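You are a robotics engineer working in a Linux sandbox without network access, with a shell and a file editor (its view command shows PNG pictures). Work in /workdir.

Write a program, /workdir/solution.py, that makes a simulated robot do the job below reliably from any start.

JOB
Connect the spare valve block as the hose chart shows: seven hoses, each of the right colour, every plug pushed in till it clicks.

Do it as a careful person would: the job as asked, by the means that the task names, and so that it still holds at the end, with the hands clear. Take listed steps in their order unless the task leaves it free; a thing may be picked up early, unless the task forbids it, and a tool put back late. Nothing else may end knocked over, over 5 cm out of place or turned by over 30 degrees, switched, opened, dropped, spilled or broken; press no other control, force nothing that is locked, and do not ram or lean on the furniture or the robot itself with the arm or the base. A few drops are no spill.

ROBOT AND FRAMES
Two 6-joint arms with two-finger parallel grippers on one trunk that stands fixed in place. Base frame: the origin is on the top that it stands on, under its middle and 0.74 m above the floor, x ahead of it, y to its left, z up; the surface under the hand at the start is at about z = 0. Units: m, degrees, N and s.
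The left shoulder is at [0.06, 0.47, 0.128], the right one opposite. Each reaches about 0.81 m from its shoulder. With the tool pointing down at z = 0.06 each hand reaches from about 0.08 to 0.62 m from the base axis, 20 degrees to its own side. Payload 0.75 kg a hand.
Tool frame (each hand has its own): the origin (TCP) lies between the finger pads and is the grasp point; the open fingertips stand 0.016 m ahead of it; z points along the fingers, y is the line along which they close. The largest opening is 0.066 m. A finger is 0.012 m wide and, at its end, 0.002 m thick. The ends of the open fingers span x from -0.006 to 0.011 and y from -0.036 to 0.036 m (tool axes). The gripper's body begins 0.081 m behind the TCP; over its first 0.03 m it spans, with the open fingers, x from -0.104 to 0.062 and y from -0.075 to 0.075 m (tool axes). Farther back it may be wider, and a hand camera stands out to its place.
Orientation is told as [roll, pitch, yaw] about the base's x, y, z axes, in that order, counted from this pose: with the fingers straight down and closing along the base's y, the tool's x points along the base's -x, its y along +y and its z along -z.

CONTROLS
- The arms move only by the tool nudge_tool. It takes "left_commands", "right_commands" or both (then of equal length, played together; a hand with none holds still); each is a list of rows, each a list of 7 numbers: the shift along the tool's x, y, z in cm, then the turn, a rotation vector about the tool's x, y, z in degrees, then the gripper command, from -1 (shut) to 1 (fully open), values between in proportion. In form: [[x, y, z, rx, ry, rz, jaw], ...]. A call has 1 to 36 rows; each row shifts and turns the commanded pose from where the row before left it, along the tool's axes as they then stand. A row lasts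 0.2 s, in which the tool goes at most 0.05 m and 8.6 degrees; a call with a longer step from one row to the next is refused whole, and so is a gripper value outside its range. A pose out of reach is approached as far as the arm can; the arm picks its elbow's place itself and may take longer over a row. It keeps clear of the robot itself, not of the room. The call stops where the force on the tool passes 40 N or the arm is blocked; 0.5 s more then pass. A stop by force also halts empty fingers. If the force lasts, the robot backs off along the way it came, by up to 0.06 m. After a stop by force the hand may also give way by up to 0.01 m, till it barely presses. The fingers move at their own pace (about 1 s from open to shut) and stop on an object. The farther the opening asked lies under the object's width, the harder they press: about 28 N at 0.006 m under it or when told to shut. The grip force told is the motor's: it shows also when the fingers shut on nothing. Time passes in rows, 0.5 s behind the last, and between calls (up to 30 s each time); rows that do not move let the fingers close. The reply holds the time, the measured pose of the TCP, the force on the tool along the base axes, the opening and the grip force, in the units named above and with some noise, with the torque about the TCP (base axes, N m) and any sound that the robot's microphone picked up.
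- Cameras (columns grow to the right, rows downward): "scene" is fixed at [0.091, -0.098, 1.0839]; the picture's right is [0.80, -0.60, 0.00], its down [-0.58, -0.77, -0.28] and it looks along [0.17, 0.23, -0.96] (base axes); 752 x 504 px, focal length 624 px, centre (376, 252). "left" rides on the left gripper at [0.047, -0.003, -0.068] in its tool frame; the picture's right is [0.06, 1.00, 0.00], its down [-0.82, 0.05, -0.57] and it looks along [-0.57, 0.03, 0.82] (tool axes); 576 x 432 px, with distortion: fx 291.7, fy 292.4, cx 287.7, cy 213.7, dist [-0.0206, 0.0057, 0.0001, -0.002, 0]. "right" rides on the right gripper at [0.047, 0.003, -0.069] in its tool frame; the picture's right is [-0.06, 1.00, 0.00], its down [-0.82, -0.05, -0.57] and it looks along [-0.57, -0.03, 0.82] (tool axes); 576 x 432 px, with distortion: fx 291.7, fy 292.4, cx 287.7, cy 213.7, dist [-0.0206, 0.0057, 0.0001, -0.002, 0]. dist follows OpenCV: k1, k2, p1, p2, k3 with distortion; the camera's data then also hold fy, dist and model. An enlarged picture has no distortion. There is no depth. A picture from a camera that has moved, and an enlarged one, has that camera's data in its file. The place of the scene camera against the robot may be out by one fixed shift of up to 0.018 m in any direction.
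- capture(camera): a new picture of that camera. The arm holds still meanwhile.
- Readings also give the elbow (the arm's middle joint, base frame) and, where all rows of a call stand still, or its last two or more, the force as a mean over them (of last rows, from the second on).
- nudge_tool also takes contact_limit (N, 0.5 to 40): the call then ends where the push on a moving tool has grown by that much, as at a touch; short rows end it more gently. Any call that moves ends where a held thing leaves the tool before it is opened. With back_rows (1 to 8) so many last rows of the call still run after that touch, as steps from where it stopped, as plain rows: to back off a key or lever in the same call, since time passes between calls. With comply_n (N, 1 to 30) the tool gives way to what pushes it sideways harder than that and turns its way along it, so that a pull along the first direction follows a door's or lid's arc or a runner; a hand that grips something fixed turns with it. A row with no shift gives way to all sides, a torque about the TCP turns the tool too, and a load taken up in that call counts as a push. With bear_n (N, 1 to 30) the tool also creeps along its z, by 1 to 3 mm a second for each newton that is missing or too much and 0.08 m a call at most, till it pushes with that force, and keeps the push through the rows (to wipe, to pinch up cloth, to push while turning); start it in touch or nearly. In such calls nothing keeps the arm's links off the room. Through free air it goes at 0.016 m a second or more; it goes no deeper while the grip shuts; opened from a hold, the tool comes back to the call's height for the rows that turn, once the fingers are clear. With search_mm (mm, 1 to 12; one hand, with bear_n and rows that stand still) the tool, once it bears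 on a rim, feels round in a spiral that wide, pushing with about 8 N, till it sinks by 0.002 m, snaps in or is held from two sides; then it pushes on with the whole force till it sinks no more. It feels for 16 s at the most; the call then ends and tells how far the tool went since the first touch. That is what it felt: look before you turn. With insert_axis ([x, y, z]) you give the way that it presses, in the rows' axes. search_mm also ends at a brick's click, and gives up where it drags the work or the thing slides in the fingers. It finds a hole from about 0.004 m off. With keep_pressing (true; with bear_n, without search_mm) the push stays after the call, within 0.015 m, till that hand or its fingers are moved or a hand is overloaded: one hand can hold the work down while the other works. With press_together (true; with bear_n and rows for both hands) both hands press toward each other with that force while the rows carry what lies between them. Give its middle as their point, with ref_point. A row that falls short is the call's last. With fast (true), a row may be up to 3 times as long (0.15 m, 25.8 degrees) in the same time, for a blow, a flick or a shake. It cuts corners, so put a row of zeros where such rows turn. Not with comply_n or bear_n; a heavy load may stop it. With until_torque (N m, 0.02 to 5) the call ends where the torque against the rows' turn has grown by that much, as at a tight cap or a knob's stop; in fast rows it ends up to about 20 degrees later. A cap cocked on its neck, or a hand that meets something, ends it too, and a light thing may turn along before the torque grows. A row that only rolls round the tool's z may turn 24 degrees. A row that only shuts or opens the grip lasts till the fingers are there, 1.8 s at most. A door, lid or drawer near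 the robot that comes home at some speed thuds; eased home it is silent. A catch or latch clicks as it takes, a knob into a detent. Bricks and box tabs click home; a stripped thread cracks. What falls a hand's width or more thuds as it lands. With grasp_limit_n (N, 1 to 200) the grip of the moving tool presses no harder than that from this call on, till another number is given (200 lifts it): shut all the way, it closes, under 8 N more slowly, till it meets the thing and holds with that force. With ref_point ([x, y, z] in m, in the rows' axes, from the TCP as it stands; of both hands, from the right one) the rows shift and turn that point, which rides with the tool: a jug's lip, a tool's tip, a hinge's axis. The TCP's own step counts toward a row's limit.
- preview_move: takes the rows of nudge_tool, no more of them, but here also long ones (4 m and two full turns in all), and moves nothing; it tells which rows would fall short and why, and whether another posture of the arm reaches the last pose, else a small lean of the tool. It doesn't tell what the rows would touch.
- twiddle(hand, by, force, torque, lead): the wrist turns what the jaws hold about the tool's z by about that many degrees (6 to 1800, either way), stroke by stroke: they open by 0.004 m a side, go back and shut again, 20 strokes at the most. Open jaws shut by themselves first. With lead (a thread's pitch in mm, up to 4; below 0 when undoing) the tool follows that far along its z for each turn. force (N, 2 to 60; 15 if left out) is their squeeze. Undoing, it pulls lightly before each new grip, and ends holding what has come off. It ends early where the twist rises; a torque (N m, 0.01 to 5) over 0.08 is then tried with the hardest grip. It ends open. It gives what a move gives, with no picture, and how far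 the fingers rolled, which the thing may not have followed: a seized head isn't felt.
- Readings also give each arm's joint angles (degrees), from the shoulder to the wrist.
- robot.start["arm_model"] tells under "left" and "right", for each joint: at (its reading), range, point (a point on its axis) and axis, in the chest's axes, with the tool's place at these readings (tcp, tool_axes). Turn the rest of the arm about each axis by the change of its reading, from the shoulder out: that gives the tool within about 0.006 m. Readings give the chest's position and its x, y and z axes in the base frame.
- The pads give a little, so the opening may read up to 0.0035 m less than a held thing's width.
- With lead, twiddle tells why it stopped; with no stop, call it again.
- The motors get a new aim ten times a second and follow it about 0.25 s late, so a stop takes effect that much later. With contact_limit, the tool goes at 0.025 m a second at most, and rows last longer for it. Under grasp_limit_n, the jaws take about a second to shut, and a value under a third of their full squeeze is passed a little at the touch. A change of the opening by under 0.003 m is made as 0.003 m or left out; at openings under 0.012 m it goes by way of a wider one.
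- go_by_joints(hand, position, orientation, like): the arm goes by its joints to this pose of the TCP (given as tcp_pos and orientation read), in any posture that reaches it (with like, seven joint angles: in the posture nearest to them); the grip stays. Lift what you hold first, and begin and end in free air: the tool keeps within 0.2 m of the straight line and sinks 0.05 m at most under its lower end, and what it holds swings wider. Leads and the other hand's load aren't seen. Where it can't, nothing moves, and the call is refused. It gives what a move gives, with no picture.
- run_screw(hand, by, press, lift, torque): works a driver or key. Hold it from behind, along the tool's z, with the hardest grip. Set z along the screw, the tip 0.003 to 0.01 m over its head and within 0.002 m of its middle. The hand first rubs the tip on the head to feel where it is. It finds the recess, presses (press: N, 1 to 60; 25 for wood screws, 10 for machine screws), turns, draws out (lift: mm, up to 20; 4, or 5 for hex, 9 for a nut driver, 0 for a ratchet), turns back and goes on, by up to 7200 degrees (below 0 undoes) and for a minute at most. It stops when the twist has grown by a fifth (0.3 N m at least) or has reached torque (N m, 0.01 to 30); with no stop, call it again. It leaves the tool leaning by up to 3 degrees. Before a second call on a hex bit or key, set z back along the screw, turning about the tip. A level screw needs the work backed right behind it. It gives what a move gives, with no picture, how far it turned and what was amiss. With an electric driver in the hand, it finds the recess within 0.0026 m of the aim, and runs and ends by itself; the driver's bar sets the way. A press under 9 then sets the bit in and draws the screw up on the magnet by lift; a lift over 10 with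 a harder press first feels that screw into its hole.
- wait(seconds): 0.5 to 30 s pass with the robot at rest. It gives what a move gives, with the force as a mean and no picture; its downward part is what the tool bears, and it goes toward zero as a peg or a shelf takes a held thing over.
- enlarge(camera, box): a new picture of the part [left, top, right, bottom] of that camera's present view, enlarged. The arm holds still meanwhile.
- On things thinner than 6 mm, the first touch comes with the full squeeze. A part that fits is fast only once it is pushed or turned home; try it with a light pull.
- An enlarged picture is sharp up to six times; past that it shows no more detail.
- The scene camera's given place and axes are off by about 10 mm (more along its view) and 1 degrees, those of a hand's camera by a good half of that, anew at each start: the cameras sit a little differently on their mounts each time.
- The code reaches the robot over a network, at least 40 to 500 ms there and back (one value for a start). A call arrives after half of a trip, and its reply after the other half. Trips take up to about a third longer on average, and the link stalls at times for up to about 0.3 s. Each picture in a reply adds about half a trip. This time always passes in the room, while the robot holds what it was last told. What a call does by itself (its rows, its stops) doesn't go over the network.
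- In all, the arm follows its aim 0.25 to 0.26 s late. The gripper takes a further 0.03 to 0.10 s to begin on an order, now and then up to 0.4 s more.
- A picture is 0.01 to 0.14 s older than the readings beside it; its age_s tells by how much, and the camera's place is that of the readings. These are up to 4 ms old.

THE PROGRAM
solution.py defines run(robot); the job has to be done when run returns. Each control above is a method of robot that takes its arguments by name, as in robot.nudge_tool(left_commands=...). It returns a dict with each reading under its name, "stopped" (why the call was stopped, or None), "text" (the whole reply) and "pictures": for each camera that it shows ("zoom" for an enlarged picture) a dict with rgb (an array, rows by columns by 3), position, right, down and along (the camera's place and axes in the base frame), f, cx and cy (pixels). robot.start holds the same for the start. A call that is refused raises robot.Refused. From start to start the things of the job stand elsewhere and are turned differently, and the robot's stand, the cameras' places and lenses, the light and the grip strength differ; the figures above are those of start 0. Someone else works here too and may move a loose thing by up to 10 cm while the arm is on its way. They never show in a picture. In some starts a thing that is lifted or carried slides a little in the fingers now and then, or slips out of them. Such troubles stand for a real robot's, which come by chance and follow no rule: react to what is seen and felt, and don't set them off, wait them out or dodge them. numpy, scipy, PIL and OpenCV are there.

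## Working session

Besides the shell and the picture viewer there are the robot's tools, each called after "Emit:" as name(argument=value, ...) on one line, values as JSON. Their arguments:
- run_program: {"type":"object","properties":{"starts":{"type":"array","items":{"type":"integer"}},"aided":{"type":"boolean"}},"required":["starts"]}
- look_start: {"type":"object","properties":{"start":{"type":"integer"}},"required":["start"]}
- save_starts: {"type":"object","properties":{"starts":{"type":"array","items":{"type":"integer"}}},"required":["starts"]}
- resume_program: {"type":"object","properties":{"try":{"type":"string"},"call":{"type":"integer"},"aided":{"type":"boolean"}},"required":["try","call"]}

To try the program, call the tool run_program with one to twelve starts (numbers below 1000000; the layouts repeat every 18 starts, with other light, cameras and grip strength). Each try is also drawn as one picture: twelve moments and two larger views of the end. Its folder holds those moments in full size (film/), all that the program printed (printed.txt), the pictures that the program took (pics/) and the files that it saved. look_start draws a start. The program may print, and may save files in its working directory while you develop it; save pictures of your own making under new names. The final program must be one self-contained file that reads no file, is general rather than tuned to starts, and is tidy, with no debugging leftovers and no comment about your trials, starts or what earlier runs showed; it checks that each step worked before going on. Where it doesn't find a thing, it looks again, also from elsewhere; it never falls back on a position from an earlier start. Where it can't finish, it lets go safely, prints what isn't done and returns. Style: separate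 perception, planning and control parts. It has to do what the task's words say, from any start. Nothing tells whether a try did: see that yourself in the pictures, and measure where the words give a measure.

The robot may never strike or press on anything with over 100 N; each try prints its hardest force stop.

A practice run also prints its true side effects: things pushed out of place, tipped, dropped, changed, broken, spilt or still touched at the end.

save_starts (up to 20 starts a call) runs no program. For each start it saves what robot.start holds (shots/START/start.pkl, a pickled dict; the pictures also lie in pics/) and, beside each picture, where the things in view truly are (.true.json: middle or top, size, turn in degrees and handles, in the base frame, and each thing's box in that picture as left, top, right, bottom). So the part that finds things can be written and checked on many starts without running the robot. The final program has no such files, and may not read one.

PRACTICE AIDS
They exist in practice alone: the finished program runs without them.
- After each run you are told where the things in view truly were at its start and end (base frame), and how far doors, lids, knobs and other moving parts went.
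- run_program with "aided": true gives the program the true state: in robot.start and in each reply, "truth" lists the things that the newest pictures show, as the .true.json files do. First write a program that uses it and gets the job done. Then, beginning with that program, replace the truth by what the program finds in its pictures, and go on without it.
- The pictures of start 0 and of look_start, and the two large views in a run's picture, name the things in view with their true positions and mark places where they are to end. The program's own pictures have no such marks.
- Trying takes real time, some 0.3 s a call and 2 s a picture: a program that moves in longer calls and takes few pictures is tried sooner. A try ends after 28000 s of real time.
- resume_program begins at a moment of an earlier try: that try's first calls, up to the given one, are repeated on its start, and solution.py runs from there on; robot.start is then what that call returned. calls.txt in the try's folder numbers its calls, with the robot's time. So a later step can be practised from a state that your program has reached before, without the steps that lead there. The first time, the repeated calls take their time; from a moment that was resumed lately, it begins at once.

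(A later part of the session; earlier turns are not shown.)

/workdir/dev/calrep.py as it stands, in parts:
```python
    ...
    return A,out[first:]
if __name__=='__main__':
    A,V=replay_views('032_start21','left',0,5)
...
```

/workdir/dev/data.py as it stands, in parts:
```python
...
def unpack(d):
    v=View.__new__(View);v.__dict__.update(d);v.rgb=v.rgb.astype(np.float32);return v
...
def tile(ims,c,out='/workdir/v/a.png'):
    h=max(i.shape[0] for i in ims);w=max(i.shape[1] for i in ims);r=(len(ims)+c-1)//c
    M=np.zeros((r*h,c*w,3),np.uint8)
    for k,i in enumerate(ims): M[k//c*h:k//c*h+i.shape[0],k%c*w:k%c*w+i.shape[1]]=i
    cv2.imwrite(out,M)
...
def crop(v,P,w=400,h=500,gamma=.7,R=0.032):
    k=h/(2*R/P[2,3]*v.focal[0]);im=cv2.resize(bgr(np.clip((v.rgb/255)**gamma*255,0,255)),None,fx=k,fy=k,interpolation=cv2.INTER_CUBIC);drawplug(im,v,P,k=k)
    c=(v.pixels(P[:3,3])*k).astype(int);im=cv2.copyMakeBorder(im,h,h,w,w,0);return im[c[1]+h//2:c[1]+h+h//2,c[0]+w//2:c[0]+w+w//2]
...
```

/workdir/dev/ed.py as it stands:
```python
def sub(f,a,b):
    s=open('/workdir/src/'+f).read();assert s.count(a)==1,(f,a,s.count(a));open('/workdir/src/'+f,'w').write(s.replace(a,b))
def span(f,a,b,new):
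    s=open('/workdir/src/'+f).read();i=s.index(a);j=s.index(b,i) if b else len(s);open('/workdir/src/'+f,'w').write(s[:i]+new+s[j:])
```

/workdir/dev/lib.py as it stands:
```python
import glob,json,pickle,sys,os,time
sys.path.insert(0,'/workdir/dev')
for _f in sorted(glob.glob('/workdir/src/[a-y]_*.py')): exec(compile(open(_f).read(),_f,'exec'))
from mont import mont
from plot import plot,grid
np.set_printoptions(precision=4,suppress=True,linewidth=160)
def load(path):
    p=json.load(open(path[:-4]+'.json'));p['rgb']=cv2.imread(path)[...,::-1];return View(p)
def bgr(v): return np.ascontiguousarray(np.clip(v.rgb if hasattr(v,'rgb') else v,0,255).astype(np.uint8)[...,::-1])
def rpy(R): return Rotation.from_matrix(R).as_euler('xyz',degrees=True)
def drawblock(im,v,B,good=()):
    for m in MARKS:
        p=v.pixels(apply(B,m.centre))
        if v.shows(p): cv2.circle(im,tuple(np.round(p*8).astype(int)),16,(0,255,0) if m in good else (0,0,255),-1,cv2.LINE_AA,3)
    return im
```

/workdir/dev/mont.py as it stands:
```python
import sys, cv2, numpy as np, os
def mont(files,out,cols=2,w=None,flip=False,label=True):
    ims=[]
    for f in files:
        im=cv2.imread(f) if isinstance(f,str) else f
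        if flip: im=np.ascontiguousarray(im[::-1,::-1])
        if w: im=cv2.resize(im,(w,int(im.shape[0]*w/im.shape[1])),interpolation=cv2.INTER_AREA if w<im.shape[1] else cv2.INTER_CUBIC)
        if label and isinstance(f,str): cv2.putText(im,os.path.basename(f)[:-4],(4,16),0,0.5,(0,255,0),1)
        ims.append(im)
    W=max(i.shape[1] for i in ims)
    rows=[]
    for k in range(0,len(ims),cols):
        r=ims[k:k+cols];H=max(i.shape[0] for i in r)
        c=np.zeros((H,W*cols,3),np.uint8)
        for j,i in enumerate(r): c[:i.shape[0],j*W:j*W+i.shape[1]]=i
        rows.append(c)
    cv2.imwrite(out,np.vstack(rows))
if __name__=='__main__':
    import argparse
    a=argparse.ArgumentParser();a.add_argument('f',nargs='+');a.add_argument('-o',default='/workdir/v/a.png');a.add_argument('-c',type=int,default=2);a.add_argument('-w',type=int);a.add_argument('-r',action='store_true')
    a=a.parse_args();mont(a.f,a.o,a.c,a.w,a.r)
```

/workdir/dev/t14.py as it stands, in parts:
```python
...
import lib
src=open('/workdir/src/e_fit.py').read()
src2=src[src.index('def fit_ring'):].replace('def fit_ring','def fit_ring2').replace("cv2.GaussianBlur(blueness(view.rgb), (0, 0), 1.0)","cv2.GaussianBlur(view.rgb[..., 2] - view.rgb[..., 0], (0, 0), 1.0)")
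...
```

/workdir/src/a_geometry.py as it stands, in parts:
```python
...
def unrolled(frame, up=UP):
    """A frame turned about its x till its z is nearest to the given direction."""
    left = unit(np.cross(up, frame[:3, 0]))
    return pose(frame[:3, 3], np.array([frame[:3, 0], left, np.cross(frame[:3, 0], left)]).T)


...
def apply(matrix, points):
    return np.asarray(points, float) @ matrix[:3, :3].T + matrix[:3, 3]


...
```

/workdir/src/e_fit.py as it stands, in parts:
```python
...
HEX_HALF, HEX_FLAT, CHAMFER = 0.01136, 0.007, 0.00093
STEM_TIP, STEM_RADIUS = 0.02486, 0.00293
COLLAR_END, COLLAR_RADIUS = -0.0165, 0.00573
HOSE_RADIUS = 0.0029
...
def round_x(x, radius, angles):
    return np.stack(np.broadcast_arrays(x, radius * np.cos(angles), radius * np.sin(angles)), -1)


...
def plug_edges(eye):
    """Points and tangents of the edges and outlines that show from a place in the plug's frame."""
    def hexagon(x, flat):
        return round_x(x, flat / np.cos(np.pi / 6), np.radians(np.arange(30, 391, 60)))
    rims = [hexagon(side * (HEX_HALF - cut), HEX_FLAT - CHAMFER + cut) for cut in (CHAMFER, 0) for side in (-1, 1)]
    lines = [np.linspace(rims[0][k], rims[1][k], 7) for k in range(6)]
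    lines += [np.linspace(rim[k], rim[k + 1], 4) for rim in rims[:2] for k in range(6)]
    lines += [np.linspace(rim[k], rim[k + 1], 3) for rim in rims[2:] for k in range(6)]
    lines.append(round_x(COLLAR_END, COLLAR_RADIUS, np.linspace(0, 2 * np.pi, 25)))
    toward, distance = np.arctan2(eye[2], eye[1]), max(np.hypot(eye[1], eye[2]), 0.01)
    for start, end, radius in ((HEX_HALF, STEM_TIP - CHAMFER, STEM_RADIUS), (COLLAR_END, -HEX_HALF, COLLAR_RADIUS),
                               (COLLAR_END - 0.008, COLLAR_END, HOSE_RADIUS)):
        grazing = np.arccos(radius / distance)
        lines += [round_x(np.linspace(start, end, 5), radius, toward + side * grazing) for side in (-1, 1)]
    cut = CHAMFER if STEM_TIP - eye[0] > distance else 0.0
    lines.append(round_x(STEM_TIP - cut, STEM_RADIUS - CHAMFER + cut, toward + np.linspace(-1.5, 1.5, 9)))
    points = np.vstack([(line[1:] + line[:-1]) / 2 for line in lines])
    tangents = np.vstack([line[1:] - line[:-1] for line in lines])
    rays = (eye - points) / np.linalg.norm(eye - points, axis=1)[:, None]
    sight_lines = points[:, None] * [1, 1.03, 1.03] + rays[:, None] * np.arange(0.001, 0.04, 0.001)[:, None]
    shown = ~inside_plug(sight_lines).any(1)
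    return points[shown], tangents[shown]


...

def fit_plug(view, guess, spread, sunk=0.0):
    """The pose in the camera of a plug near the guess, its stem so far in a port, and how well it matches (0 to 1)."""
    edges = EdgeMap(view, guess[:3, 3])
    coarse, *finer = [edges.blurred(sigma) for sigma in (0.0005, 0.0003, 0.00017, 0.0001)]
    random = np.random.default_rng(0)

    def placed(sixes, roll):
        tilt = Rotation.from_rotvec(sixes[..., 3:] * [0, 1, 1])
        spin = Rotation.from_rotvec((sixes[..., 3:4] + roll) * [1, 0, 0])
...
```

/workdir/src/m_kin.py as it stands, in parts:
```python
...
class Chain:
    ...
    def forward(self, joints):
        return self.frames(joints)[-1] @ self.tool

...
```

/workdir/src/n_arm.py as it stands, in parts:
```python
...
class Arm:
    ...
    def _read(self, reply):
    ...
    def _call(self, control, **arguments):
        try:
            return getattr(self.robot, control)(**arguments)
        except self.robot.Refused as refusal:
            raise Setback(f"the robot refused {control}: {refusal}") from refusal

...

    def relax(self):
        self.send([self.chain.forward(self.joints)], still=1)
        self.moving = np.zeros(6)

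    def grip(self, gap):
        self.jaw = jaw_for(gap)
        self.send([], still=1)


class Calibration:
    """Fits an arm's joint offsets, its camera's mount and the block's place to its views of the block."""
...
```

Emit:
resume_program(try="039_start51", call=161)

```text
start 51: the program ran to its end; ended at 219 s after 3 calls; force stops 0; side effects: air pluga is still touched; picture: runs/043_start51/film.png
truly, at the start (base frame, m): blue air hose middle [0.524, 0.337, 0.004]; hose plug middle [0.395, 0.28, 0.007], turned -66.0 degrees; hose plug middle [0.652, 0.395, 0.007], turned -66.0 degrees; blue air hose middle [0.429, 0.263, 0.004]; hose plug middle [0.288, 0.267, 0.007], turned -92.0 degrees; hose plug middle [0.57, 0.258, 0.007], turned -92.0 degrees; blue air hose middle [0.347, 0.18, 0.004]; hose plug middle [0.206, 0.167, 0.007], turned -85.0 degrees; hose plug middle [0.487, 0.192, 0.007], turned -85.0 degrees; blue air hose middle [0.406, 0.142, 0.004]; hose plug middle [0.265, 0.144, 0.007], turned -91.0 degrees; hose plug middle [0.547, 0.139, 0.007], turned -91.0 degrees; black air hose middle [0.388, -0.183, 0.004]; hose plug middle [0.247, -0.176, 0.007], turned -93.0 degrees; hose plug middle [0.529, -0.191, 0.007], turned -93.0 degrees; black air hose middle [0.388, -0.29, 0.016]
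truly, at the end (base frame, m): blue air hose middle [0.524, 0.337, 0.004]; hose plug middle [0.652, 0.395, 0.007], turned -66.0 degrees; blue air hose middle [0.429, 0.263, 0.004]; hose plug middle [0.288, 0.267, 0.007], turned -92.0 degrees; blue air hose middle [0.26, 0.033, 0.015]; hose plug middle [0.399, 0.019, 0.034], turned 90.0 degrees; hose plug middle [0.124, 0.063, 0.007], turned 75.0 degrees; blue air hose middle [0.26, -0.003, 0.015]; hose plug middle [0.399, -0.015, 0.034], turned 90.0 degrees; hose plug middle [0.123, 0.026, 0.007], turned 76.0 degrees; black air hose middle [0.388, -0.183, 0.004]; hose plug middle [0.247, -0.176, 0.007], turned -93.0 degrees; hose plug middle [0.529, -0.191, 0.007], turned -93.0 degrees; black air hose middle [0.388, -0.29, 0.016]; hose plug middle [0.266, -0.219, 0.007], turned -120.0 degrees; hose plug middle [0.508, -0.363, 0.018], turned -121.0 degrees
['time_s: 215.9', 'left_tcp_pos: [0.3739, 0.0234, 0.0428]', 'left_orientation: [-0.7, -15.6, 3.3]', 'left_force: [-30.8, 18.2, -7.0]', 'left_finger_gap: 0.0071', 'left_joint angles: [59.8, 38.1, 0.0, 69.8, -14.9, 65.0, 68.5]', 'stops so far: 1, the hardest at 40 N']
['time_s: 217.3', 'left_tcp_pos: [0.3735, 0.0242, 0.0425]', 'left_orientation: [-0.5, -15.6, 3.6]', 'left_force: [1.9, -2.8, 7.4]', 'left_finger_gap: 0.0066', 'left_joint angles: [59.8, 38.1, 0.0, 69.8, -15.1, 65.3, 68.8]', 'stops so far: 1, the hardest at 40 N']
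['time_s: 218.3', 'left_tcp_pos: [0.3736, 0.0244, 0.0421]', 'left_orientation: [-0.5, -15.7, 3.5]', 'left_force: [2.4, -3.9, 8.1]', 'left_mean force: [2.39, -4.22, 8.27]', 'left_finger_gap: 0.0066', 'left_joint angles: [59.9, 38.1, 0.0, 70.0, -15.2, 65.1, 68.8]', 'stops so far: 1, the hardest at 40 N']
['time_s: 219.4', 'left_tcp_pos: [0.3735, 0.0245, 0.0417]', 'left_orientation: [-0.4, -15.7, 3.4]', 'left_force: [1.6, -4.2, 8.5]', 'left_mean force: [1.88, -3.63, 8.21]', 'left_finger_gap: 0.0066', 'left_joint angles: [59.9, 38.1, 0.0, 70.0, -15.2, 65.1, 68.8]', 'stops so far: 1, the hardest at 40 N']
```

Emit:
resume_program(try="039_start51", call=160)

```text
start 51: the program ran to its end; ended at 218 s after 3 calls; force stops 1, the hardest at 40 N; side effects: air pluga is still touched; air blue hose is still touched; picture: runs/044_start51/film.png
truly, at the start (base frame, m): blue air hose middle [0.524, 0.337, 0.004]; hose plug middle [0.395, 0.28, 0.007], turned -66.0 degrees; hose plug middle [0.652, 0.395, 0.007], turned -66.0 degrees; blue air hose middle [0.429, 0.263, 0.004]; hose plug middle [0.288, 0.267, 0.007], turned -92.0 degrees; hose plug middle [0.57, 0.258, 0.007], turned -92.0 degrees; blue air hose middle [0.347, 0.18, 0.004]; hose plug middle [0.206, 0.167, 0.007], turned -85.0 degrees; hose plug middle [0.487, 0.192, 0.007], turned -85.0 degrees; blue air hose middle [0.406, 0.142, 0.004]; hose plug middle [0.265, 0.144, 0.007], turned -91.0 degrees; hose plug middle [0.547, 0.139, 0.007], turned -91.0 degrees; black air hose middle [0.388, -0.183, 0.004]; hose plug middle [0.247, -0.176, 0.007], turned -93.0 degrees; hose plug middle [0.529, -0.191, 0.007], turned -93.0 degrees; black air hose middle [0.388, -0.29, 0.016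]
truly, at the end (base frame, m): blue air hose middle [0.524, 0.337, 0.004]; hose plug middle [0.395, 0.28, 0.007], turned -66.0 degrees; hose plug middle [0.652, 0.395, 0.007], turned -66.0 degrees; blue air hose middle [0.429, 0.263, 0.004]; hose plug middle [0.288, 0.267, 0.007], turned -92.0 degrees; hose plug middle [0.57, 0.258, 0.007], turned -92.0 degrees; blue air hose middle [0.26, 0.033, 0.015]; hose plug middle [0.399, 0.019, 0.034], turned 90.0 degrees; hose plug middle [0.124, 0.063, 0.007], turned 74.0 degrees; blue air hose middle [0.26, -0.003, 0.015]; hose plug middle [0.399, -0.015, 0.034], turned 90.0 degrees; hose plug middle [0.123, 0.026, 0.007], turned 76.0 degrees; black air hose middle [0.388, -0.183, 0.004]; hose plug middle [0.247, -0.176, 0.007], turned -93.0 degrees; hose plug middle [0.529, -0.191, 0.007], turned -93.0 degrees; black air hose middle [0.388, -0.29, 0.016]
['time_s: 214.7', 'left_tcp_pos: [0.3737, 0.0235, 0.0423]', 'left_orientation: [-0.6, -15.8, 3.2]', 'left_force: [-24.0, 13.7, -2.8]', 'left_finger_gap: 0.007', 'left_joint angles: [59.9, 38.1, 0.0, 70.0, -15.2, 64.9, 68.6]', 'stops so far: 1, the hardest at 40 N']
['time_s: 215.7', 'left_tcp_pos: [0.3736, 0.024, 0.0422]', 'left_orientation: [-0.5, -15.8, 3.2]', 'left_force: [-2.6, 2.4, 5.4]', 'left_finger_gap: 0.0068', 'left_joint angles: [59.9, 38.0, 0.0, 70.1, -15.2, 64.9, 68.6]', 'stops so far: 1, the hardest at 40 N']
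['time_s: 216.7', 'left_tcp_pos: [0.3737, 0.0241, 0.0419]', 'left_orientation: [-0.5, -15.8, 3.2]', 'left_force: [-1.3, 2.8, 5.9]', 'left_mean force: [-2.03, 3.3, 6.11]', 'left_finger_gap: 0.0068', 'left_joint angles: [59.9, 38.1, 0.0, 70.1, -15.2, 64.9, 68.6]', 'stops so far: 1, the hardest at 40 N']
['time_s: 217.8', 'left_tcp_pos: [0.3737, 0.0243, 0.0416]', 'left_orientation: [-0.4, -15.8, 3.1]', 'left_force: [-2.0, 3.7, 4.9]', 'left_mean force: [-2.15, 3.35, 5.86]', 'left_finger_gap: 0.0066', 'left_joint angles: [59.9, 38.1, 0.0, 70.1, -15.2, 64.9, 68.6]', 'stops so far: 1, the hardest at 40 N']
```

```bash
cd /workdir/runs/039_start43/pics; F=$(ls *.png | sort -n | awk -F_ '$1>=501 && $1<=548'); echo $F; python /workdir/dev/mont.py $F -c 4 -w 340; awk '$2>0' ../calls.txt | sed -n 425,470p | tr '\n' ';'
```

```text
501_right.png 503_right.png 505_right.png 506_zoom.png 509_zoom.png 521_zoom.png 533_zoom.png 536_zoom.png 540_right.png 542_right.png 544_right.png 546_right.png 548_right.png
425 544.9 s nudge_tool;426 545.9 s nudge_tool;427 547.1 s nudge_tool;428 548.0 s nudge_tool;429 549.0 s nudge_tool;430 550.0 s nudge_tool;431 551.0 s nudge_tool;432 552.0 s nudge_tool;433 552.9 s nudge_tool;434 553.0 s enlarge;435 555.2 s nudge_tool;436 556.6 s nudge_tool;437 556.6 s enlarge;438 558.0 s nudge_tool;439 559.0 s nudge_tool;440 560.0 s nudge_tool;441 561.0 s nudge_tool;442 561.9 s nudge_tool;443 562.9 s nudge_tool;444 563.9 s nudge_tool;445 564.9 s nudge_tool;446 566.1 s nudge_tool;447 567.1 s nudge_tool;448 568.2 s nudge_tool;449 569.2 s nudge_tool;450 569.2 s enlarge;451 570.5 s nudge_tool;452 572.0 s nudge_tool;453 576.2 s nudge_tool;454 576.3 s capture;455 578.5 s nudge_tool;456 578.5 s capture;457 584.3 s nudge_tool;458 584.4 s capture;459 584.5 s enlarge;460 588.2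 s nudge_tool;461 588.3 s enlarge;462 590.4 s nudge_tool;463 591.4 s nudge_tool;464 592.5 s nudge_tool;465 593.5 s nudge_tool;466 594.4 s nudge_tool;467 595.4 s nudge_tool;468 596.4 s nudge_tool;469 597.2 s nudge_tool;470 603.4 s nudge_tool;
```

View /workdir/v/a.png

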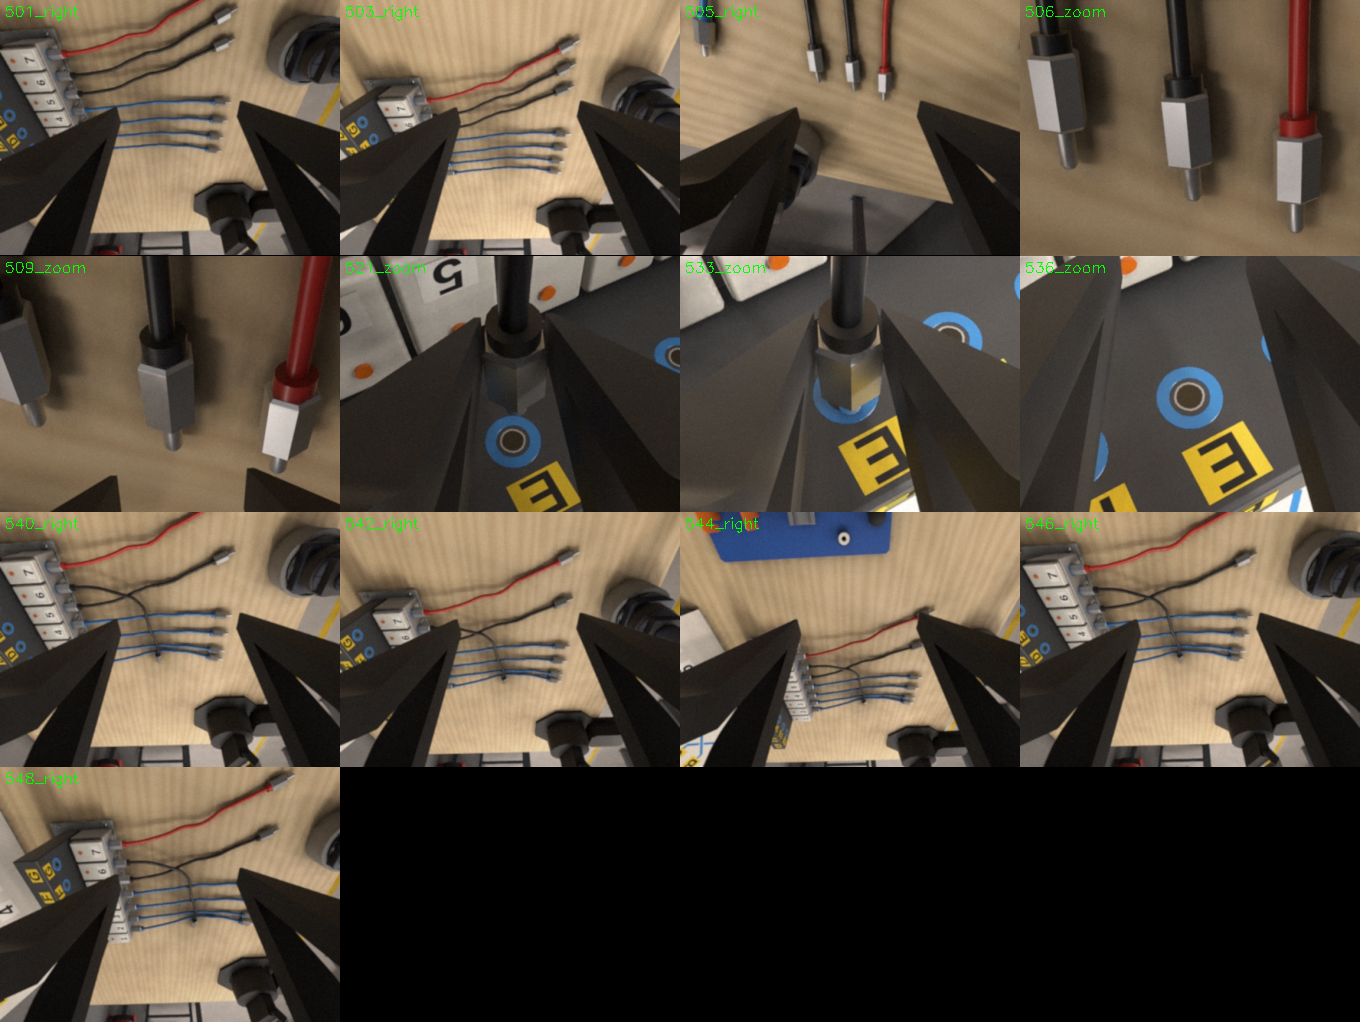

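View /workdir/runs/039_start43/film.png

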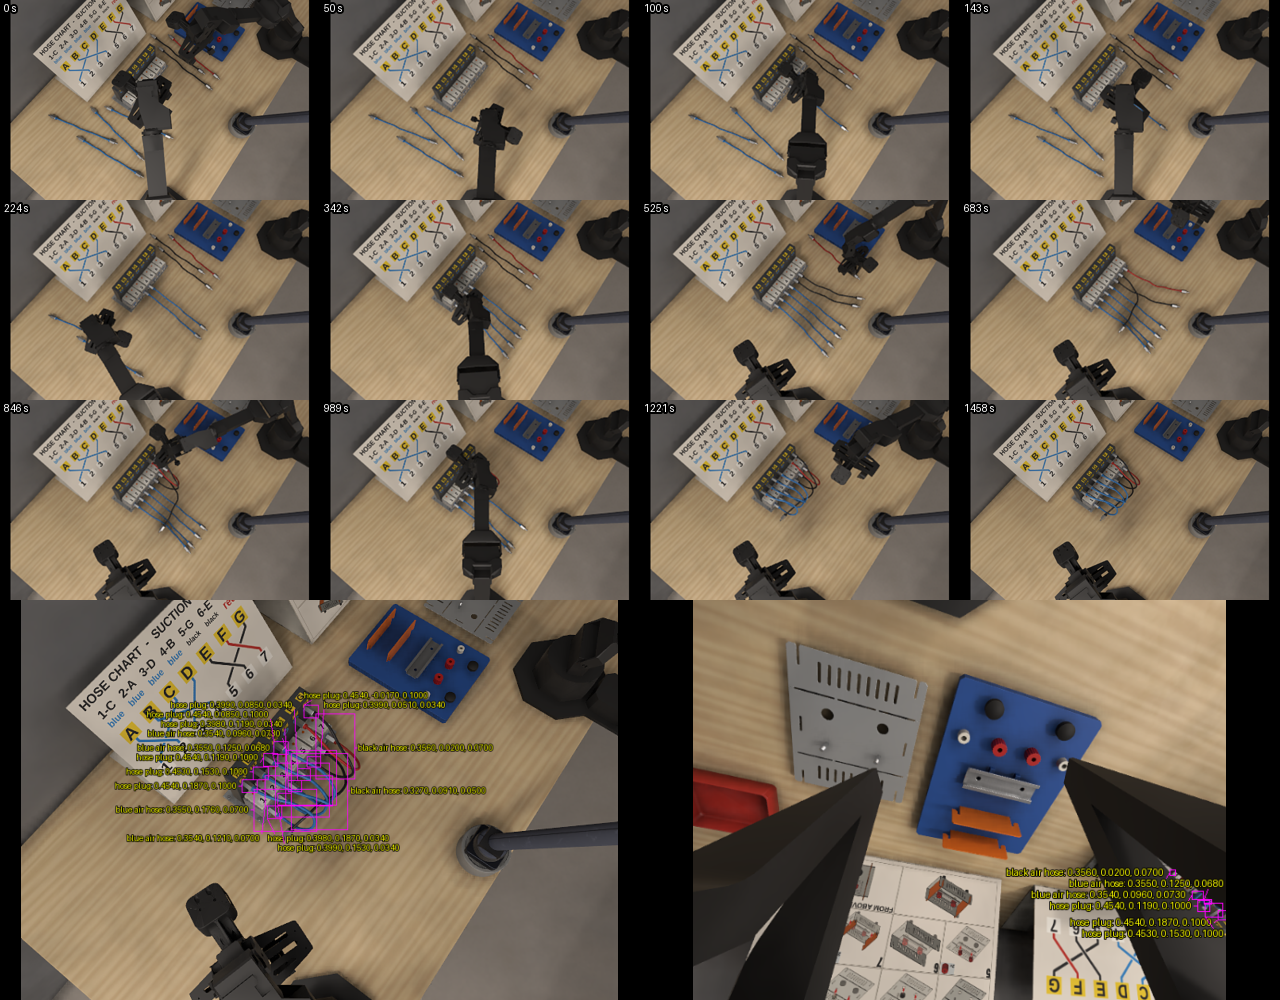

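```bash
cd /workdir/dev && python - <<'EOF'
from ed import *
span('n_arm.py','    def relax(self):','    def grip(self','''    def relax(self):
        """Command the pose that the arm is in. It is given outright: an overloaded arm resets its command unasked."""
        here = self.chain.forward(self.joints)
        angles = Rotation.from_matrix(here[:3, :3] @ TOOL_DOWN).as_euler("xyz", degrees=True)
        self._read(self._call("go_by_joints", hand=self.side, position=here[:3, 3].tolist(),
                              orientation=angles.tolist(), like=list(self.reply[f"{self.side}_joint angles"])))
        self.aim = self.chain.forward(self.joints) if self.reply["stopped"] else here
        self.moving = np.zeros(6)

''')
EOF
cat > depths.py <<'EOF'
import glob,re,numpy as np
R=[]
for f in sorted(glob.glob('/workdir/runs/03[128]_start*/detail.txt')):
    L=open(f).read().split('\n');seq=[];cur=[]
    for l in L:
        cur.append(l)
        if l.startswith('=='):
            port=l.split()[1];ev=[];n=0;last=None
            for x in cur:
                if x.startswith('   press 1.2'): n+=1;last=x
                if x.startswith('   tip'):
                    v=[float(a) for a in re.search(r'tip \[(.*?)\]',x).group(1).split()];c=[float(a) for a in re.search(r'collar \[(.*?)\]',x).group(1).split()]
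                    ev.append((v,c,n,last,'True' in x));n=0
            k=[i for i,e in enumerate(ev) if e[2]>0]
            if k:
                e=ev[k[-1]];nx=ev[k[-1]+1] if k[-1]+1<len(ev) else None
                F=[float(a) for a in re.findall(r'\[(.*?)\]',e[3])[1].split()]
                R.append((f.split('/')[-2],port,e[0][0],e[2],F[0],nx[0][0] if nx else np.nan,len(k),any('not in the port' in x for x in cur),e[4],np.hypot(e[1][1],e[1][2]),np.hypot(nx[1][1],nx[1][2]) if nx else np.nan))
            cur=[]
for up in (0,1):
    S=[r for r in R if r[1].isalpha()==up and not r[8]]
    print('upper' if up else 'lower',len(S))
    for name,i in (('depth held',2),('presses',3),('force',4),('depth released',5),('collar off held',9),('collar off rel',10)): print('  ',name,np.nanpercentile([r[i] for r in S],[0,2,10,25,50,75,90,98,100]).round(1))
    print('   multi',sum(r[6]>1 for r in S),'fell',sum(r[7] for r in S))
    for r in sorted(S,key=lambda r:r[2])[:8]: print('     ',r)
    for r in sorted(S,key=lambda r:r[5]-r[2] if r[5]==r[5] else -99)[:6]: print('    * ',r)
EOF
python depths.py; cd /workdir/runs/039_start43/pics; python /workdir/dev/mont.py 521_zoom.png 533_zoom.png -c 2 -w 660;  sed -n 455,500p ../calls.txt | tr '\n' ';'
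```

```text
lower 248
   depth held [5.8 6.1 6.4 6.7 7.  7.4 7.9 8.4 8.9]
   presses [ 6.   6.9  7.   8.   8.   9.  10.  12.  14. ]
   force [-23.  -20.1 -19.  -17.  -15.  -14.  -12.   -8.   -3. ]
   depth released [5.6 5.9 6.2 6.5 6.8 7.  7.2 7.5 7.7]
   collar off held [0.  0.1 0.2 0.4 0.7 1.  1.8 3.1 3.6]
   collar off rel [0.  0.1 0.2 0.4 0.7 1.1 1.5 1.9 2.6]
   multi 2 fell 0
      ('031_start13', '3', 5.8, 9, -8.0, 6.4, 1, False, False, np.float64(2.80178514522438), np.float64(0.9486832980505138))
      ('032_start25', '3', 5.9, 8, -13.0, 6.0, 1, False, False, np.float64(1.0), np.float64(1.5))
      ('038_start39', '5', 5.9, 10, -17.0, 6.3, 1, False, False, np.float64(3.3060550509633075), np.float64(1.3))
      ('038_start32', '3', 6.0, 6, -14.0, 5.9, 1, False, False, np.float64(0.6403124237432849), np.float64(1.019803902718557))
      ('031_start14', '2', 6.1, 6, -15.0, 6.1, 1, False, False, np.float64(0.9848857801796105), np.float64(0.9219544457292888))
      ('031_start9', '3', 6.1, 8, -16.0, 6.7, 1, False, False, np.float64(2.6172504656604803), np.float64(0.4))
      ('032_start20', '1', 6.1, 9, -19.0, 6.7, 1, False, False, np.float64(1.2727922061357855), np.float64(1.3892443989449803))
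      ('031_start10', '3', 6.2, 7, -14.0, 6.3, 1, False, False, np.float64(0.6324555320336759), np.float64(0.8544003745317531))
    *  ('032_start24', '6', 8.7, 8, -13.0, 6.8, 1, False, False, np.float64(0.282842712474619), np.float64(1.8027756377319948))
    *  ('031_start6', '7', 8.5, 8, -13.0, 6.7, 1, False, False, np.float64(0.7280109889280518), np.float64(1.019803902718557))
    *  ('032_start24', '7', 8.6, 9, -11.0, 6.8, 1, False, False, np.float64(0.31622776601683794), np.float64(1.0816653826391969))
    *  ('038_start38', '7', 8.2, 8, -15.0, 6.4, 1, False, False, np.float64(0.5), np.float64(0.7810249675906654))
    *  ('032_start27', '2', 8.4, 10, -16.0, 6.7, 1, False, False, np.float64(0.2), np.float64(0.2))
    *  ('032_start27', '1', 8.4, 9, -17.0, 6.8, 1, False, False, np.float64(0.806225774829855), np.float64(0.1))
upper 249
   depth held [ 0.8  5.6  6.1  6.5  6.9  7.5  8.2 10.  11.2]
   presses [ 5.  7.  7.  8.  9.  9. 10. 12. 13.]
   force [-26. -23. -21. -20. -18. -16. -14.  -8.  -5.]
   depth released [-16.2   5.8   6.3   6.6   6.9   7.1   7.4   7.7   8.1]
   collar off held [0.  0.1 0.3 0.5 0.7 1.2 1.8 3.1 6. ]
   collar off rel [0.4 1.1 1.4 1.7 2.  2.6 3.  3.9 4.5]
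   multi 8 fell 0
      ('031_start11', 'C', 0.8, 8, -26.0, -16.2, 1, False, False, np.float64(6.001666435249463), np.float64(4.459820624195552))
      ('032_start19', 'C', 4.3, 7, -24.0, 4.7, 2, False, False, np.float64(1.5132745950421556), np.float64(3.420526275297414))
      ('032_start18', 'F', 5.2, 8, -13.0, 6.6, 1, False, False, np.float64(0.7071067811865476), np.float64(2.4331050121192876))
      ('038_start40', 'B', 5.3, 8, -19.0, 6.2, 1, False, False, np.float64(1.0), np.float64(3.8078865529319543))
      ('032_start19', 'D', 5.4, 10, -23.0, 5.1, 1, False, False, np.float64(0.8246211251235321), np.float64(2.4331050121192876))
      ('031_start15', 'B', 5.6, 8, -13.0, 6.2, 1, False, False, np.float64(1.2041594578792296), np.float64(4.1340053217188775))
      ('038_start40', 'G', 5.6, 8, -19.0, 6.4, 1, False, False, np.float64(1.063014581273465), np.float64(2.9427877939124323))
      ('031_start1', 'C', 5.7, 10, -20.0, 6.1, 1, False, False, np.float64(4.50111097397076), np.float64(3.1064449134018135))
    *  ('031_start11', 'C', 0.8, 8, -26.0, -16.2, 1, False, False, np.float64(6.001666435249463), np.float64(4.459820624195552))
    *  ('031_start11', 'G', 10.0, 8, -15.0, 5.8, 1, False, False, np.float64(0.8602325267042626), np.float64(3.014962686336267))
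    *  ('038_start33', 'G', 10.1, 8, -18.0, 6.6, 2, False, False, np.float64(1.9924858845171274), np.float64(2.4186773244895647))
    *  ('032_start29', 'E', 11.0, 8, -20.0, 7.6, 2, False, False, np.float64(0.4242640687119285), np.float64(1.392838827718412))
    *  ('032_start29', 'G', 10.4, 9, -17.0, 7.0, 2, False, False, np.float64(1.2165525060596438), np.float64(2.202271554554524))
    *  ('038_start41', 'E', 11.2, 7, -9.0, 8.1, 1, False, False, np.float64(1.063014581273465), np.float64(1.6278820596099708))
455 578.5 s nudge_tool;456 578.5 s capture;457 584.3 s nudge_tool;458 584.4 s capture;459 584.5 s enlarge;460 588.2 s nudge_tool;461 588.3 s enlarge;462 590.4 s nudge_tool;463 591.4 s nudge_tool;464 592.5 s nudge_tool;465 593.5 s nudge_tool;466 594.4 s nudge_tool;467 595.4 s nudge_tool;468 596.4 s nudge_tool;469 597.2 s nudge_tool;470 603.4 s nudge_tool;471 605.0 s nudge_tool;472 606.4 s nudge_tool;473 606.4 s enlarge;474 607.8 s nudge_tool;475 608.8 s nudge_tool;476 609.8 s nudge_tool;477 610.8 s nudge_tool;478 611.7 s nudge_tool;479 612.8 s nudge_tool;480 613.8 s nudge_tool;481 614.7 s nudge_tool;482 615.7 s nudge_tool;483 616.7 s nudge_tool;484 616.7 s enlarge;485 618.5 s nudge_tool;486 619.7 s nudge_tool;487 619.8 s enlarge;488 620.6 s nudge_tool;489 622.1 s nudge_tool;490 626.1 s nudge_tool;491 626.2 s capture;492 628.4 s nudge_tool;493 628.4 s capture;494 631.6 s nudge_tool;495 631.7 s capture;496 634.2 s nudge_tool;497 634.3 s capture;498 636.5 s nudge_tool;499 636.5 s capture;500 639.5 s nudge_tool;
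```

View /workdir/v/a.png

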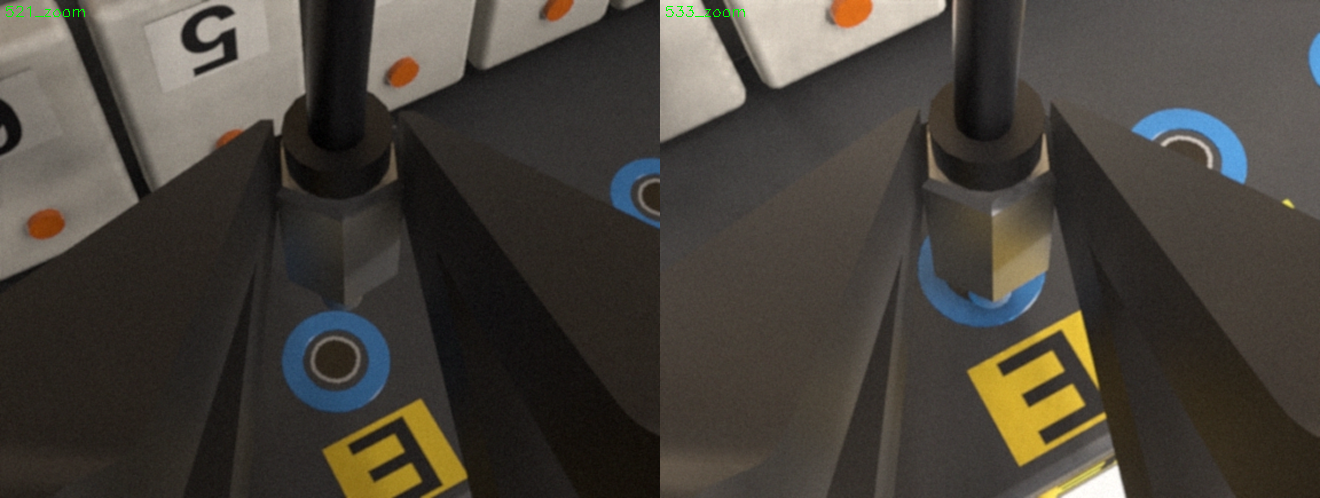

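```bash
cd /workdir/dev && cat > heldcases.py <<'EOF'
from data import *
import re
# all held-plug fits with the depth measured after release, cached
out=[]
for run in sorted(glob.glob('/workdir/runs/03[128]_start*')):
    if not os.path.exists(run+'/data.pkl'): continue
    D=pickle.load(open(run+'/data.pkl','rb'));cur=[]
    for l in open(run+'/detail.txt').read().split('\n'):
        cur.append(l)
        if l.startswith('=='):
            port=l.split()[1];ev=[];n=0;idx=None;ring=None
            for x in cur:
                if x.startswith('   press 1.2'): n+=1
                if x.startswith('   #'): idx=int(x.split()[0][1:])
                if x.startswith('   tip'):
                    v=[float(a) for a in re.search(r'tip \[(.*?)\]',x).group(1).split()]
                    ev.append((v,n,idx,'True' in x));n=0
            k=[i for i,e in enumerate(ev) if e[1]>0]
            if k and k[-1]+1<len(ev) and not ev[k[-1]][3] and k[-1]>0:
                e,nx,pre=ev[k[-1]],ev[k[-1]+1],ev[k[-1]-1]
                out.append(dict(run=os.path.basename(run),port=port,tip=e[0],rel=nx[0],pretip=pre[0],pre=D[pre[2]],held=D[e[2]],multi=len(k)))
            cur=[]
    del D
os.makedirs('/tmp/held',exist_ok=True)
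for i,o in enumerate(out): pickle.dump(o,open(f'/tmp/held/{i:03d}.pkl','wb'))
pickle.dump([{k:v for k,v in o.items() if k not in('pre','held')}|dict(q=o['held']['q'],qpre=o['pre']['q']) for o in out],open('/tmp/held/index.pk','wb'))
print(len(out))
EOF
python heldcases.py; cat > h2.py <<'EOF'
from data import *
I=pickle.load(open('/tmp/held/index.pk','rb'))
err=np.array([o['tip'][0]-o['rel'][0] for o in I])
for p in '1234567ABCDEFG':
    m=[i for i,o in enumerate(I) if o['port']==p];print(p,len(m),np.percentile(err[m],[0,10,50,90,100]).round(1),'q',np.percentile([I[i]['q'] for i in m],[0,10,50]).round(2))
ims=[]
for i in np.argsort(-err)[:12]:
    o=pickle.load(open(f'/tmp/held/{i:03d}.pkl','rb'));print(i,o['run'],o['port'],o['tip'],o['rel'],'q %.2f %.2f'%(o['pre']['q'],o['held']['q']))
    if len(ims)<8:
        for k in ('pre','held'): ims.append(crop(unpack(o[k]['v']),o[k]['P'],w=330,h=460,gamma=.55,R=0.024))
tile(ims,4)
EOF
python h2.py
```

```text
497
1 36 [-0.7 -0.5  0.2  1.   1.6] q [0.22 0.26 0.31]
2 36 [-0.5 -0.2  0.2  1.   1.7] q [0.22 0.26 0.31]
3 36 [-0.8 -0.4  0.1  0.7  1.4] q [0.24 0.26 0.3 ]
4 36 [-0.9 -0.3  0.   1.   1.4] q [0.25 0.25 0.31]
5 35 [-0.5 -0.1  0.5  1.4  1.6] q [0.24 0.25 0.28]
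6 34 [-0.6 -0.2  0.3  1.2  1.9] q [0.24 0.25 0.29]
7 35 [-0.5 -0.2  0.5  1.3  1.8] q [0.27 0.27 0.3 ]
A 36 [-1.  -0.6  0.   0.4  0.7] q [0.25 0.26 0.31]
B 36 [-1.3 -0.6 -0.   0.8  1.7] q [0.26 0.28 0.32]
C 37 [-0.8 -0.6  0.   0.5 17. ] q [0.28 0.29 0.33]
D 36 [-0.7 -0.5  0.1  0.5  1.9] q [0.24 0.29 0.33]
E 34 [-1.2 -0.5  0.3  1.6  3.4] q [0.23 0.23 0.27]
F 35 [-1.4 -1.  -0.1  0.9  1.8] q [0.27 0.3  0.32]
G 35 [-1.  -0.4  0.7  2.3  4.2] q [0.2  0.21 0.25]
39 031_start11 C [0.8, 3.2, 12.5] [-16.2, -1.2, -3.5] q 0.31 0.30
37 031_start11 G [10.0, 0.3, -3.8] [5.8, -0.1, -0.2] q 0.30 0.23
380 038_start33 G [10.1, 0.1, -3.8] [6.6, -0.0, -0.2] q 0.37 0.26
324 032_start29 G [10.4, 0.1, -3.7] [7.0, -0.1, 0.0] q 0.31 0.25
322 032_start29 E [11.0, 0.2, -3.8] [7.6, -0.1, -0.4] q 0.30 0.26
490 038_start41 E [11.2, -0.2, -4.0] [8.1, -0.2, -0.5] q 0.31 0.28
162 031_start9 E [10.3, -0.2, -3.5] [7.7, 0.1, -0.5] q 0.21 0.23
256 032_start24 G [8.8, -0.4, -1.2] [6.2, -0.2, -0.3] q 0.30 0.24
252 032_start24 6 [8.7, -0.3, -1.3] [6.8, -0.1, -0.4] q 0.25 0.29
423 038_start36 D [8.6, 0.3, -1.1] [6.7, 0.0, -0.2] q 0.34 0.32
296 032_start27 G [8.3, -0.5, -2.5] [6.5, -0.2, -0.3] q 0.31 0.20
253 032_start24 7 [8.6, -0.1, -1.3] [6.8, -0.0, -0.2] q 0.25 0.29
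```

View /workdir/v/a.png

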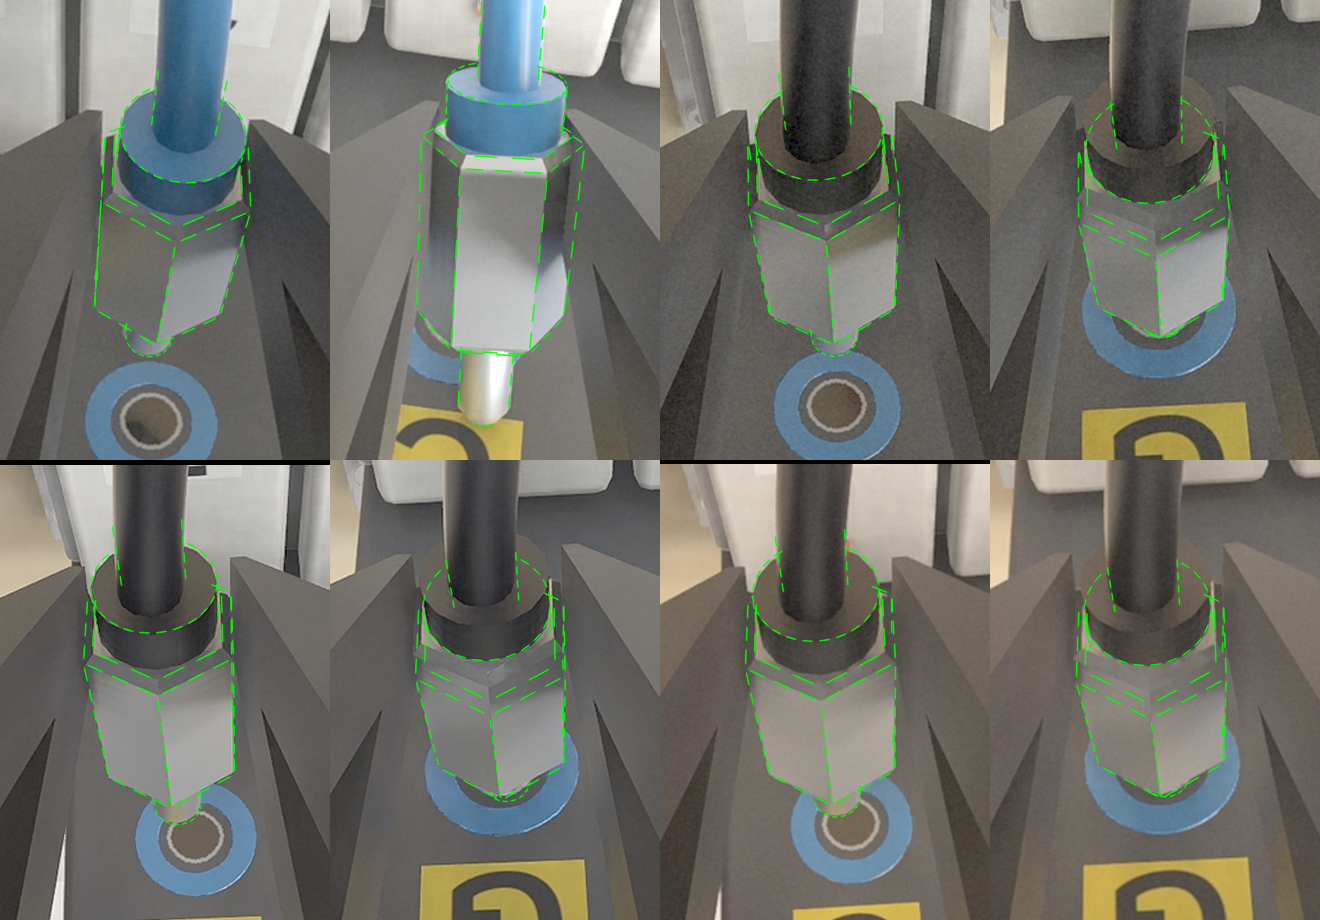

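```bash
cd /workdir/dev && cat > h3.py <<'EOF'
from data import *
import lib,inspect
src=open('/workdir/src/e_fit.py').read()
A="    lines.append(round_x(COLLAR_END, COLLAR_RADIUS, np.linspace(0, 2 * np.pi, 25)))\n"
V={'old':A,
 'base':A+"    lines.append(round_x(-HEX_HALF - 0.00005, COLLAR_RADIUS, np.linspace(0, 2 * np.pi, 25)))\n",
 'base2':A+"    lines.append(round_x(-HEX_HALF - 0.00005, COLLAR_RADIUS, np.linspace(0, 2 * np.pi, 37)))\n    lines.append(round_x(COLLAR_END - 0.00005, HOSE_RADIUS, np.linspace(0, 2 * np.pi, 13)))\n"}
def variant(n):
    g=dict(lib.__dict__);assert A in src;exec(src.replace(A,V[n]),g);return g
if __name__=='__main__':
    n=sys.argv[1];g=variant(n);I=pickle.load(open('/tmp/held/index.pk','rb'));R={}
    for i,o in enumerate(I):
        if o['port'] not in 'EG56' and i%4: continue
        o=pickle.load(open(f'/tmp/held/{i:03d}.pkl','rb'));r={}
        for k,t in (('pre','pretip'),('held','tip')):
            d=o[k];P,q=g['fit_plug'](unpack(d['v']),d['guess'],d['spread'],d['sunk'])
            U=unrolled(d['P'],d['guess'][:3,2]);shift=(apply(P,[STEM_TIP,0,0])-apply(d['P'],[STEM_TIP,0,0]))@U[:3,:3]*1000
            r[k]=(np.array(o[t])+shift,q,P,shift)
        R[i]=r
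    pickle.dump(R,open(f'/tmp/held/res_{n}.pk','wb'))
EOF
time (OMP_NUM_THREADS=1 python h3.py base & OMP_NUM_THREADS=1 python h3.py base2; wait)
cat > h4.py <<'EOF'
from data import *
I=pickle.load(open('/tmp/held/index.pk','rb'))
for n in sys.argv[1:]:
    R=pickle.load(open(f'/tmp/held/res_{n}.pk','rb'));print(n)
    for grp in ('EG','56','ABCDF','12347'):
        m=[i for i in R if I[i]['port'] in grp and i!=39]
        for name,T in (('old',np.array([I[i]['tip'] for i in m])),('new',np.array([R[i]['held'][0] for i in m]))):
            e=T[:,0]-[I[i]['rel'][0] for i in m];pc=lambda x:np.percentile(x,[0,5,50,95,100]).round(1)
            print('  ',grp,name,len(m),'depth',pc(e),'z',pc(T[:,2]),'y',pc(T[:,1]))
        S=np.array([R[i]['pre'][3] for i in m]);print('      pre shift x',pc(S[:,0]),'z',pc(S[:,2]),'q',np.percentile([R[i]['held'][1] for i in m],[0,10,50]).round(2),np.percentile([R[i]['pre'][1] for i in m],[0,10,50]).round(2))
EOF
python h4.py base base2
```

```text
base
   EG old 69 depth [-1.2 -0.7  0.6  3.3  4.2] z [-4.  -3.8 -0.7  0.   0.2] y [-0.7 -0.4  0.1  0.2  0.3]
   EG new 69 depth [-1.8 -1.   0.1  1.4  2.6] z [-1.3 -1.1 -0.6  0.   0.2] y [-0.4 -0.3  0.   0.2  0.3]
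      pre shift x [-0.1 -0.1 -0.   0.1  0.1] z [-0.1 -0.1  0.   0.1  0.1] q [0.24 0.27 0.3 ] [0.24 0.28 0.33]
   56 old 69 depth [-0.6 -0.3  0.4  1.5  1.9] z [-1.5 -1.2 -0.4  0.   0.1] y [-0.5 -0.3 -0.1  0.2  0.4]
   56 new 69 depth [-0.5 -0.3  0.4  1.5  1.8] z [-1.5 -1.2 -0.4 -0.1  0.2] y [-0.4 -0.3 -0.1  0.2  0.4]
      pre shift x [-0.2 -0.1 -0.   0.1  0.3] z [-0.3 -0.1  0.   0.1  0.2] q [0.27 0.29 0.32] [0.25 0.27 0.31]
   ABCDF old 39 depth [-0.8 -0.7 -0.1  0.6  1.7] z [-1.1 -0.8 -0.3  0.1  0.3] y [-0.2 -0.1  0.1  0.2  0.3]
   ABCDF new 39 depth [-0.7 -0.6 -0.   0.7  1.7] z [-1.1 -0.9 -0.4  0.   0.3] y [-0.2 -0.1  0.1  0.2  0.3]
      pre shift x [-0.1 -0.1  0.   0.1  0.1] z [-0.1 -0.1  0.   0.1  0.1] q [0.27 0.29 0.35] [0.24 0.27 0.33]
   12347 old 37 depth [-0.6 -0.5  0.2  1.   1.4] z [-1.  -0.9 -0.3  0.1  0.2] y [-0.3 -0.2  0.   0.2  0.2]
   12347 new 37 depth [-0.6 -0.6  0.2  1.   1.3] z [-1.  -0.9 -0.3  0.1  0.2] y [-0.3 -0.3 -0.   0.2  0.2]
      pre shift x [-0.2 -0.2  0.   0.1  0.2] z [-0.1 -0.   0.   0.1  0.1] q [0.26 0.29 0.33] [0.23 0.27 0.32]
base2
   EG old 69 depth [-1.2 -0.7  0.6  3.3  4.2] z [-4.  -3.8 -0.7  0.   0.2] y [-0.7 -0.4  0.1  0.2  0.3]
   EG new 69 depth [-1.6 -0.9  0.1  1.5  2.5] z [-1.4 -1.1 -0.6 -0.   0. ] y [-0.4 -0.2  0.   0.2  0.3]
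      pre shift x [-0.2 -0.1  0.1  0.2  0.3] z [-0.1 -0.1 -0.   0.   0.1] q [0.25 0.27 0.3 ] [0.25 0.28 0.32]
   56 old 69 depth [-0.6 -0.3  0.4  1.5  1.9] z [-1.5 -1.2 -0.4  0.   0.1] y [-0.5 -0.3 -0.1  0.2  0.4]
   56 new 69 depth [-0.4 -0.2  0.5  1.6  1.9] z [-1.5 -1.3 -0.4 -0.1  0.2] y [-0.4 -0.3 -0.1  0.2  0.4]
      pre shift x [-0.1 -0.   0.1  0.2  0.4] z [-0.5 -0.2 -0.   0.   0.1] q [0.29 0.31 0.34] [0.27 0.29 0.32]
   ABCDF old 39 depth [-0.8 -0.7 -0.1  0.6  1.7] z [-1.1 -0.8 -0.3  0.1  0.3] y [-0.2 -0.1  0.1  0.2  0.3]
   ABCDF new 39 depth [-0.8 -0.6 -0.   0.7  1.8] z [-1.1 -0.9 -0.4 -0.   0.2] y [-0.2 -0.1  0.1  0.3  0.3]
      pre shift x [-0.2 -0.1  0.   0.2  0.4] z [-0.2 -0.1 -0.   0.1  0.1] q [0.27 0.29 0.35] [0.25 0.28 0.33]
   12347 old 37 depth [-0.6 -0.5  0.2  1.   1.4] z [-1.  -0.9 -0.3  0.1  0.2] y [-0.3 -0.2  0.   0.2  0.2]
   12347 new 37 depth [-0.5 -0.4  0.3  1.1  1.4] z [-1.1 -0.9 -0.4 -0.   0.1] y [-0.4 -0.1 -0.   0.2  0.2]
      pre shift x [-0.1 -0.   0.1  0.3  0.4] z [-0.2 -0.1 -0.1  0.   0. ] q [0.28 0.3  0.34] [0.25 0.28 0.33]
real	3m28.905s
user	6m10.836s
sys	0m24.394s
```

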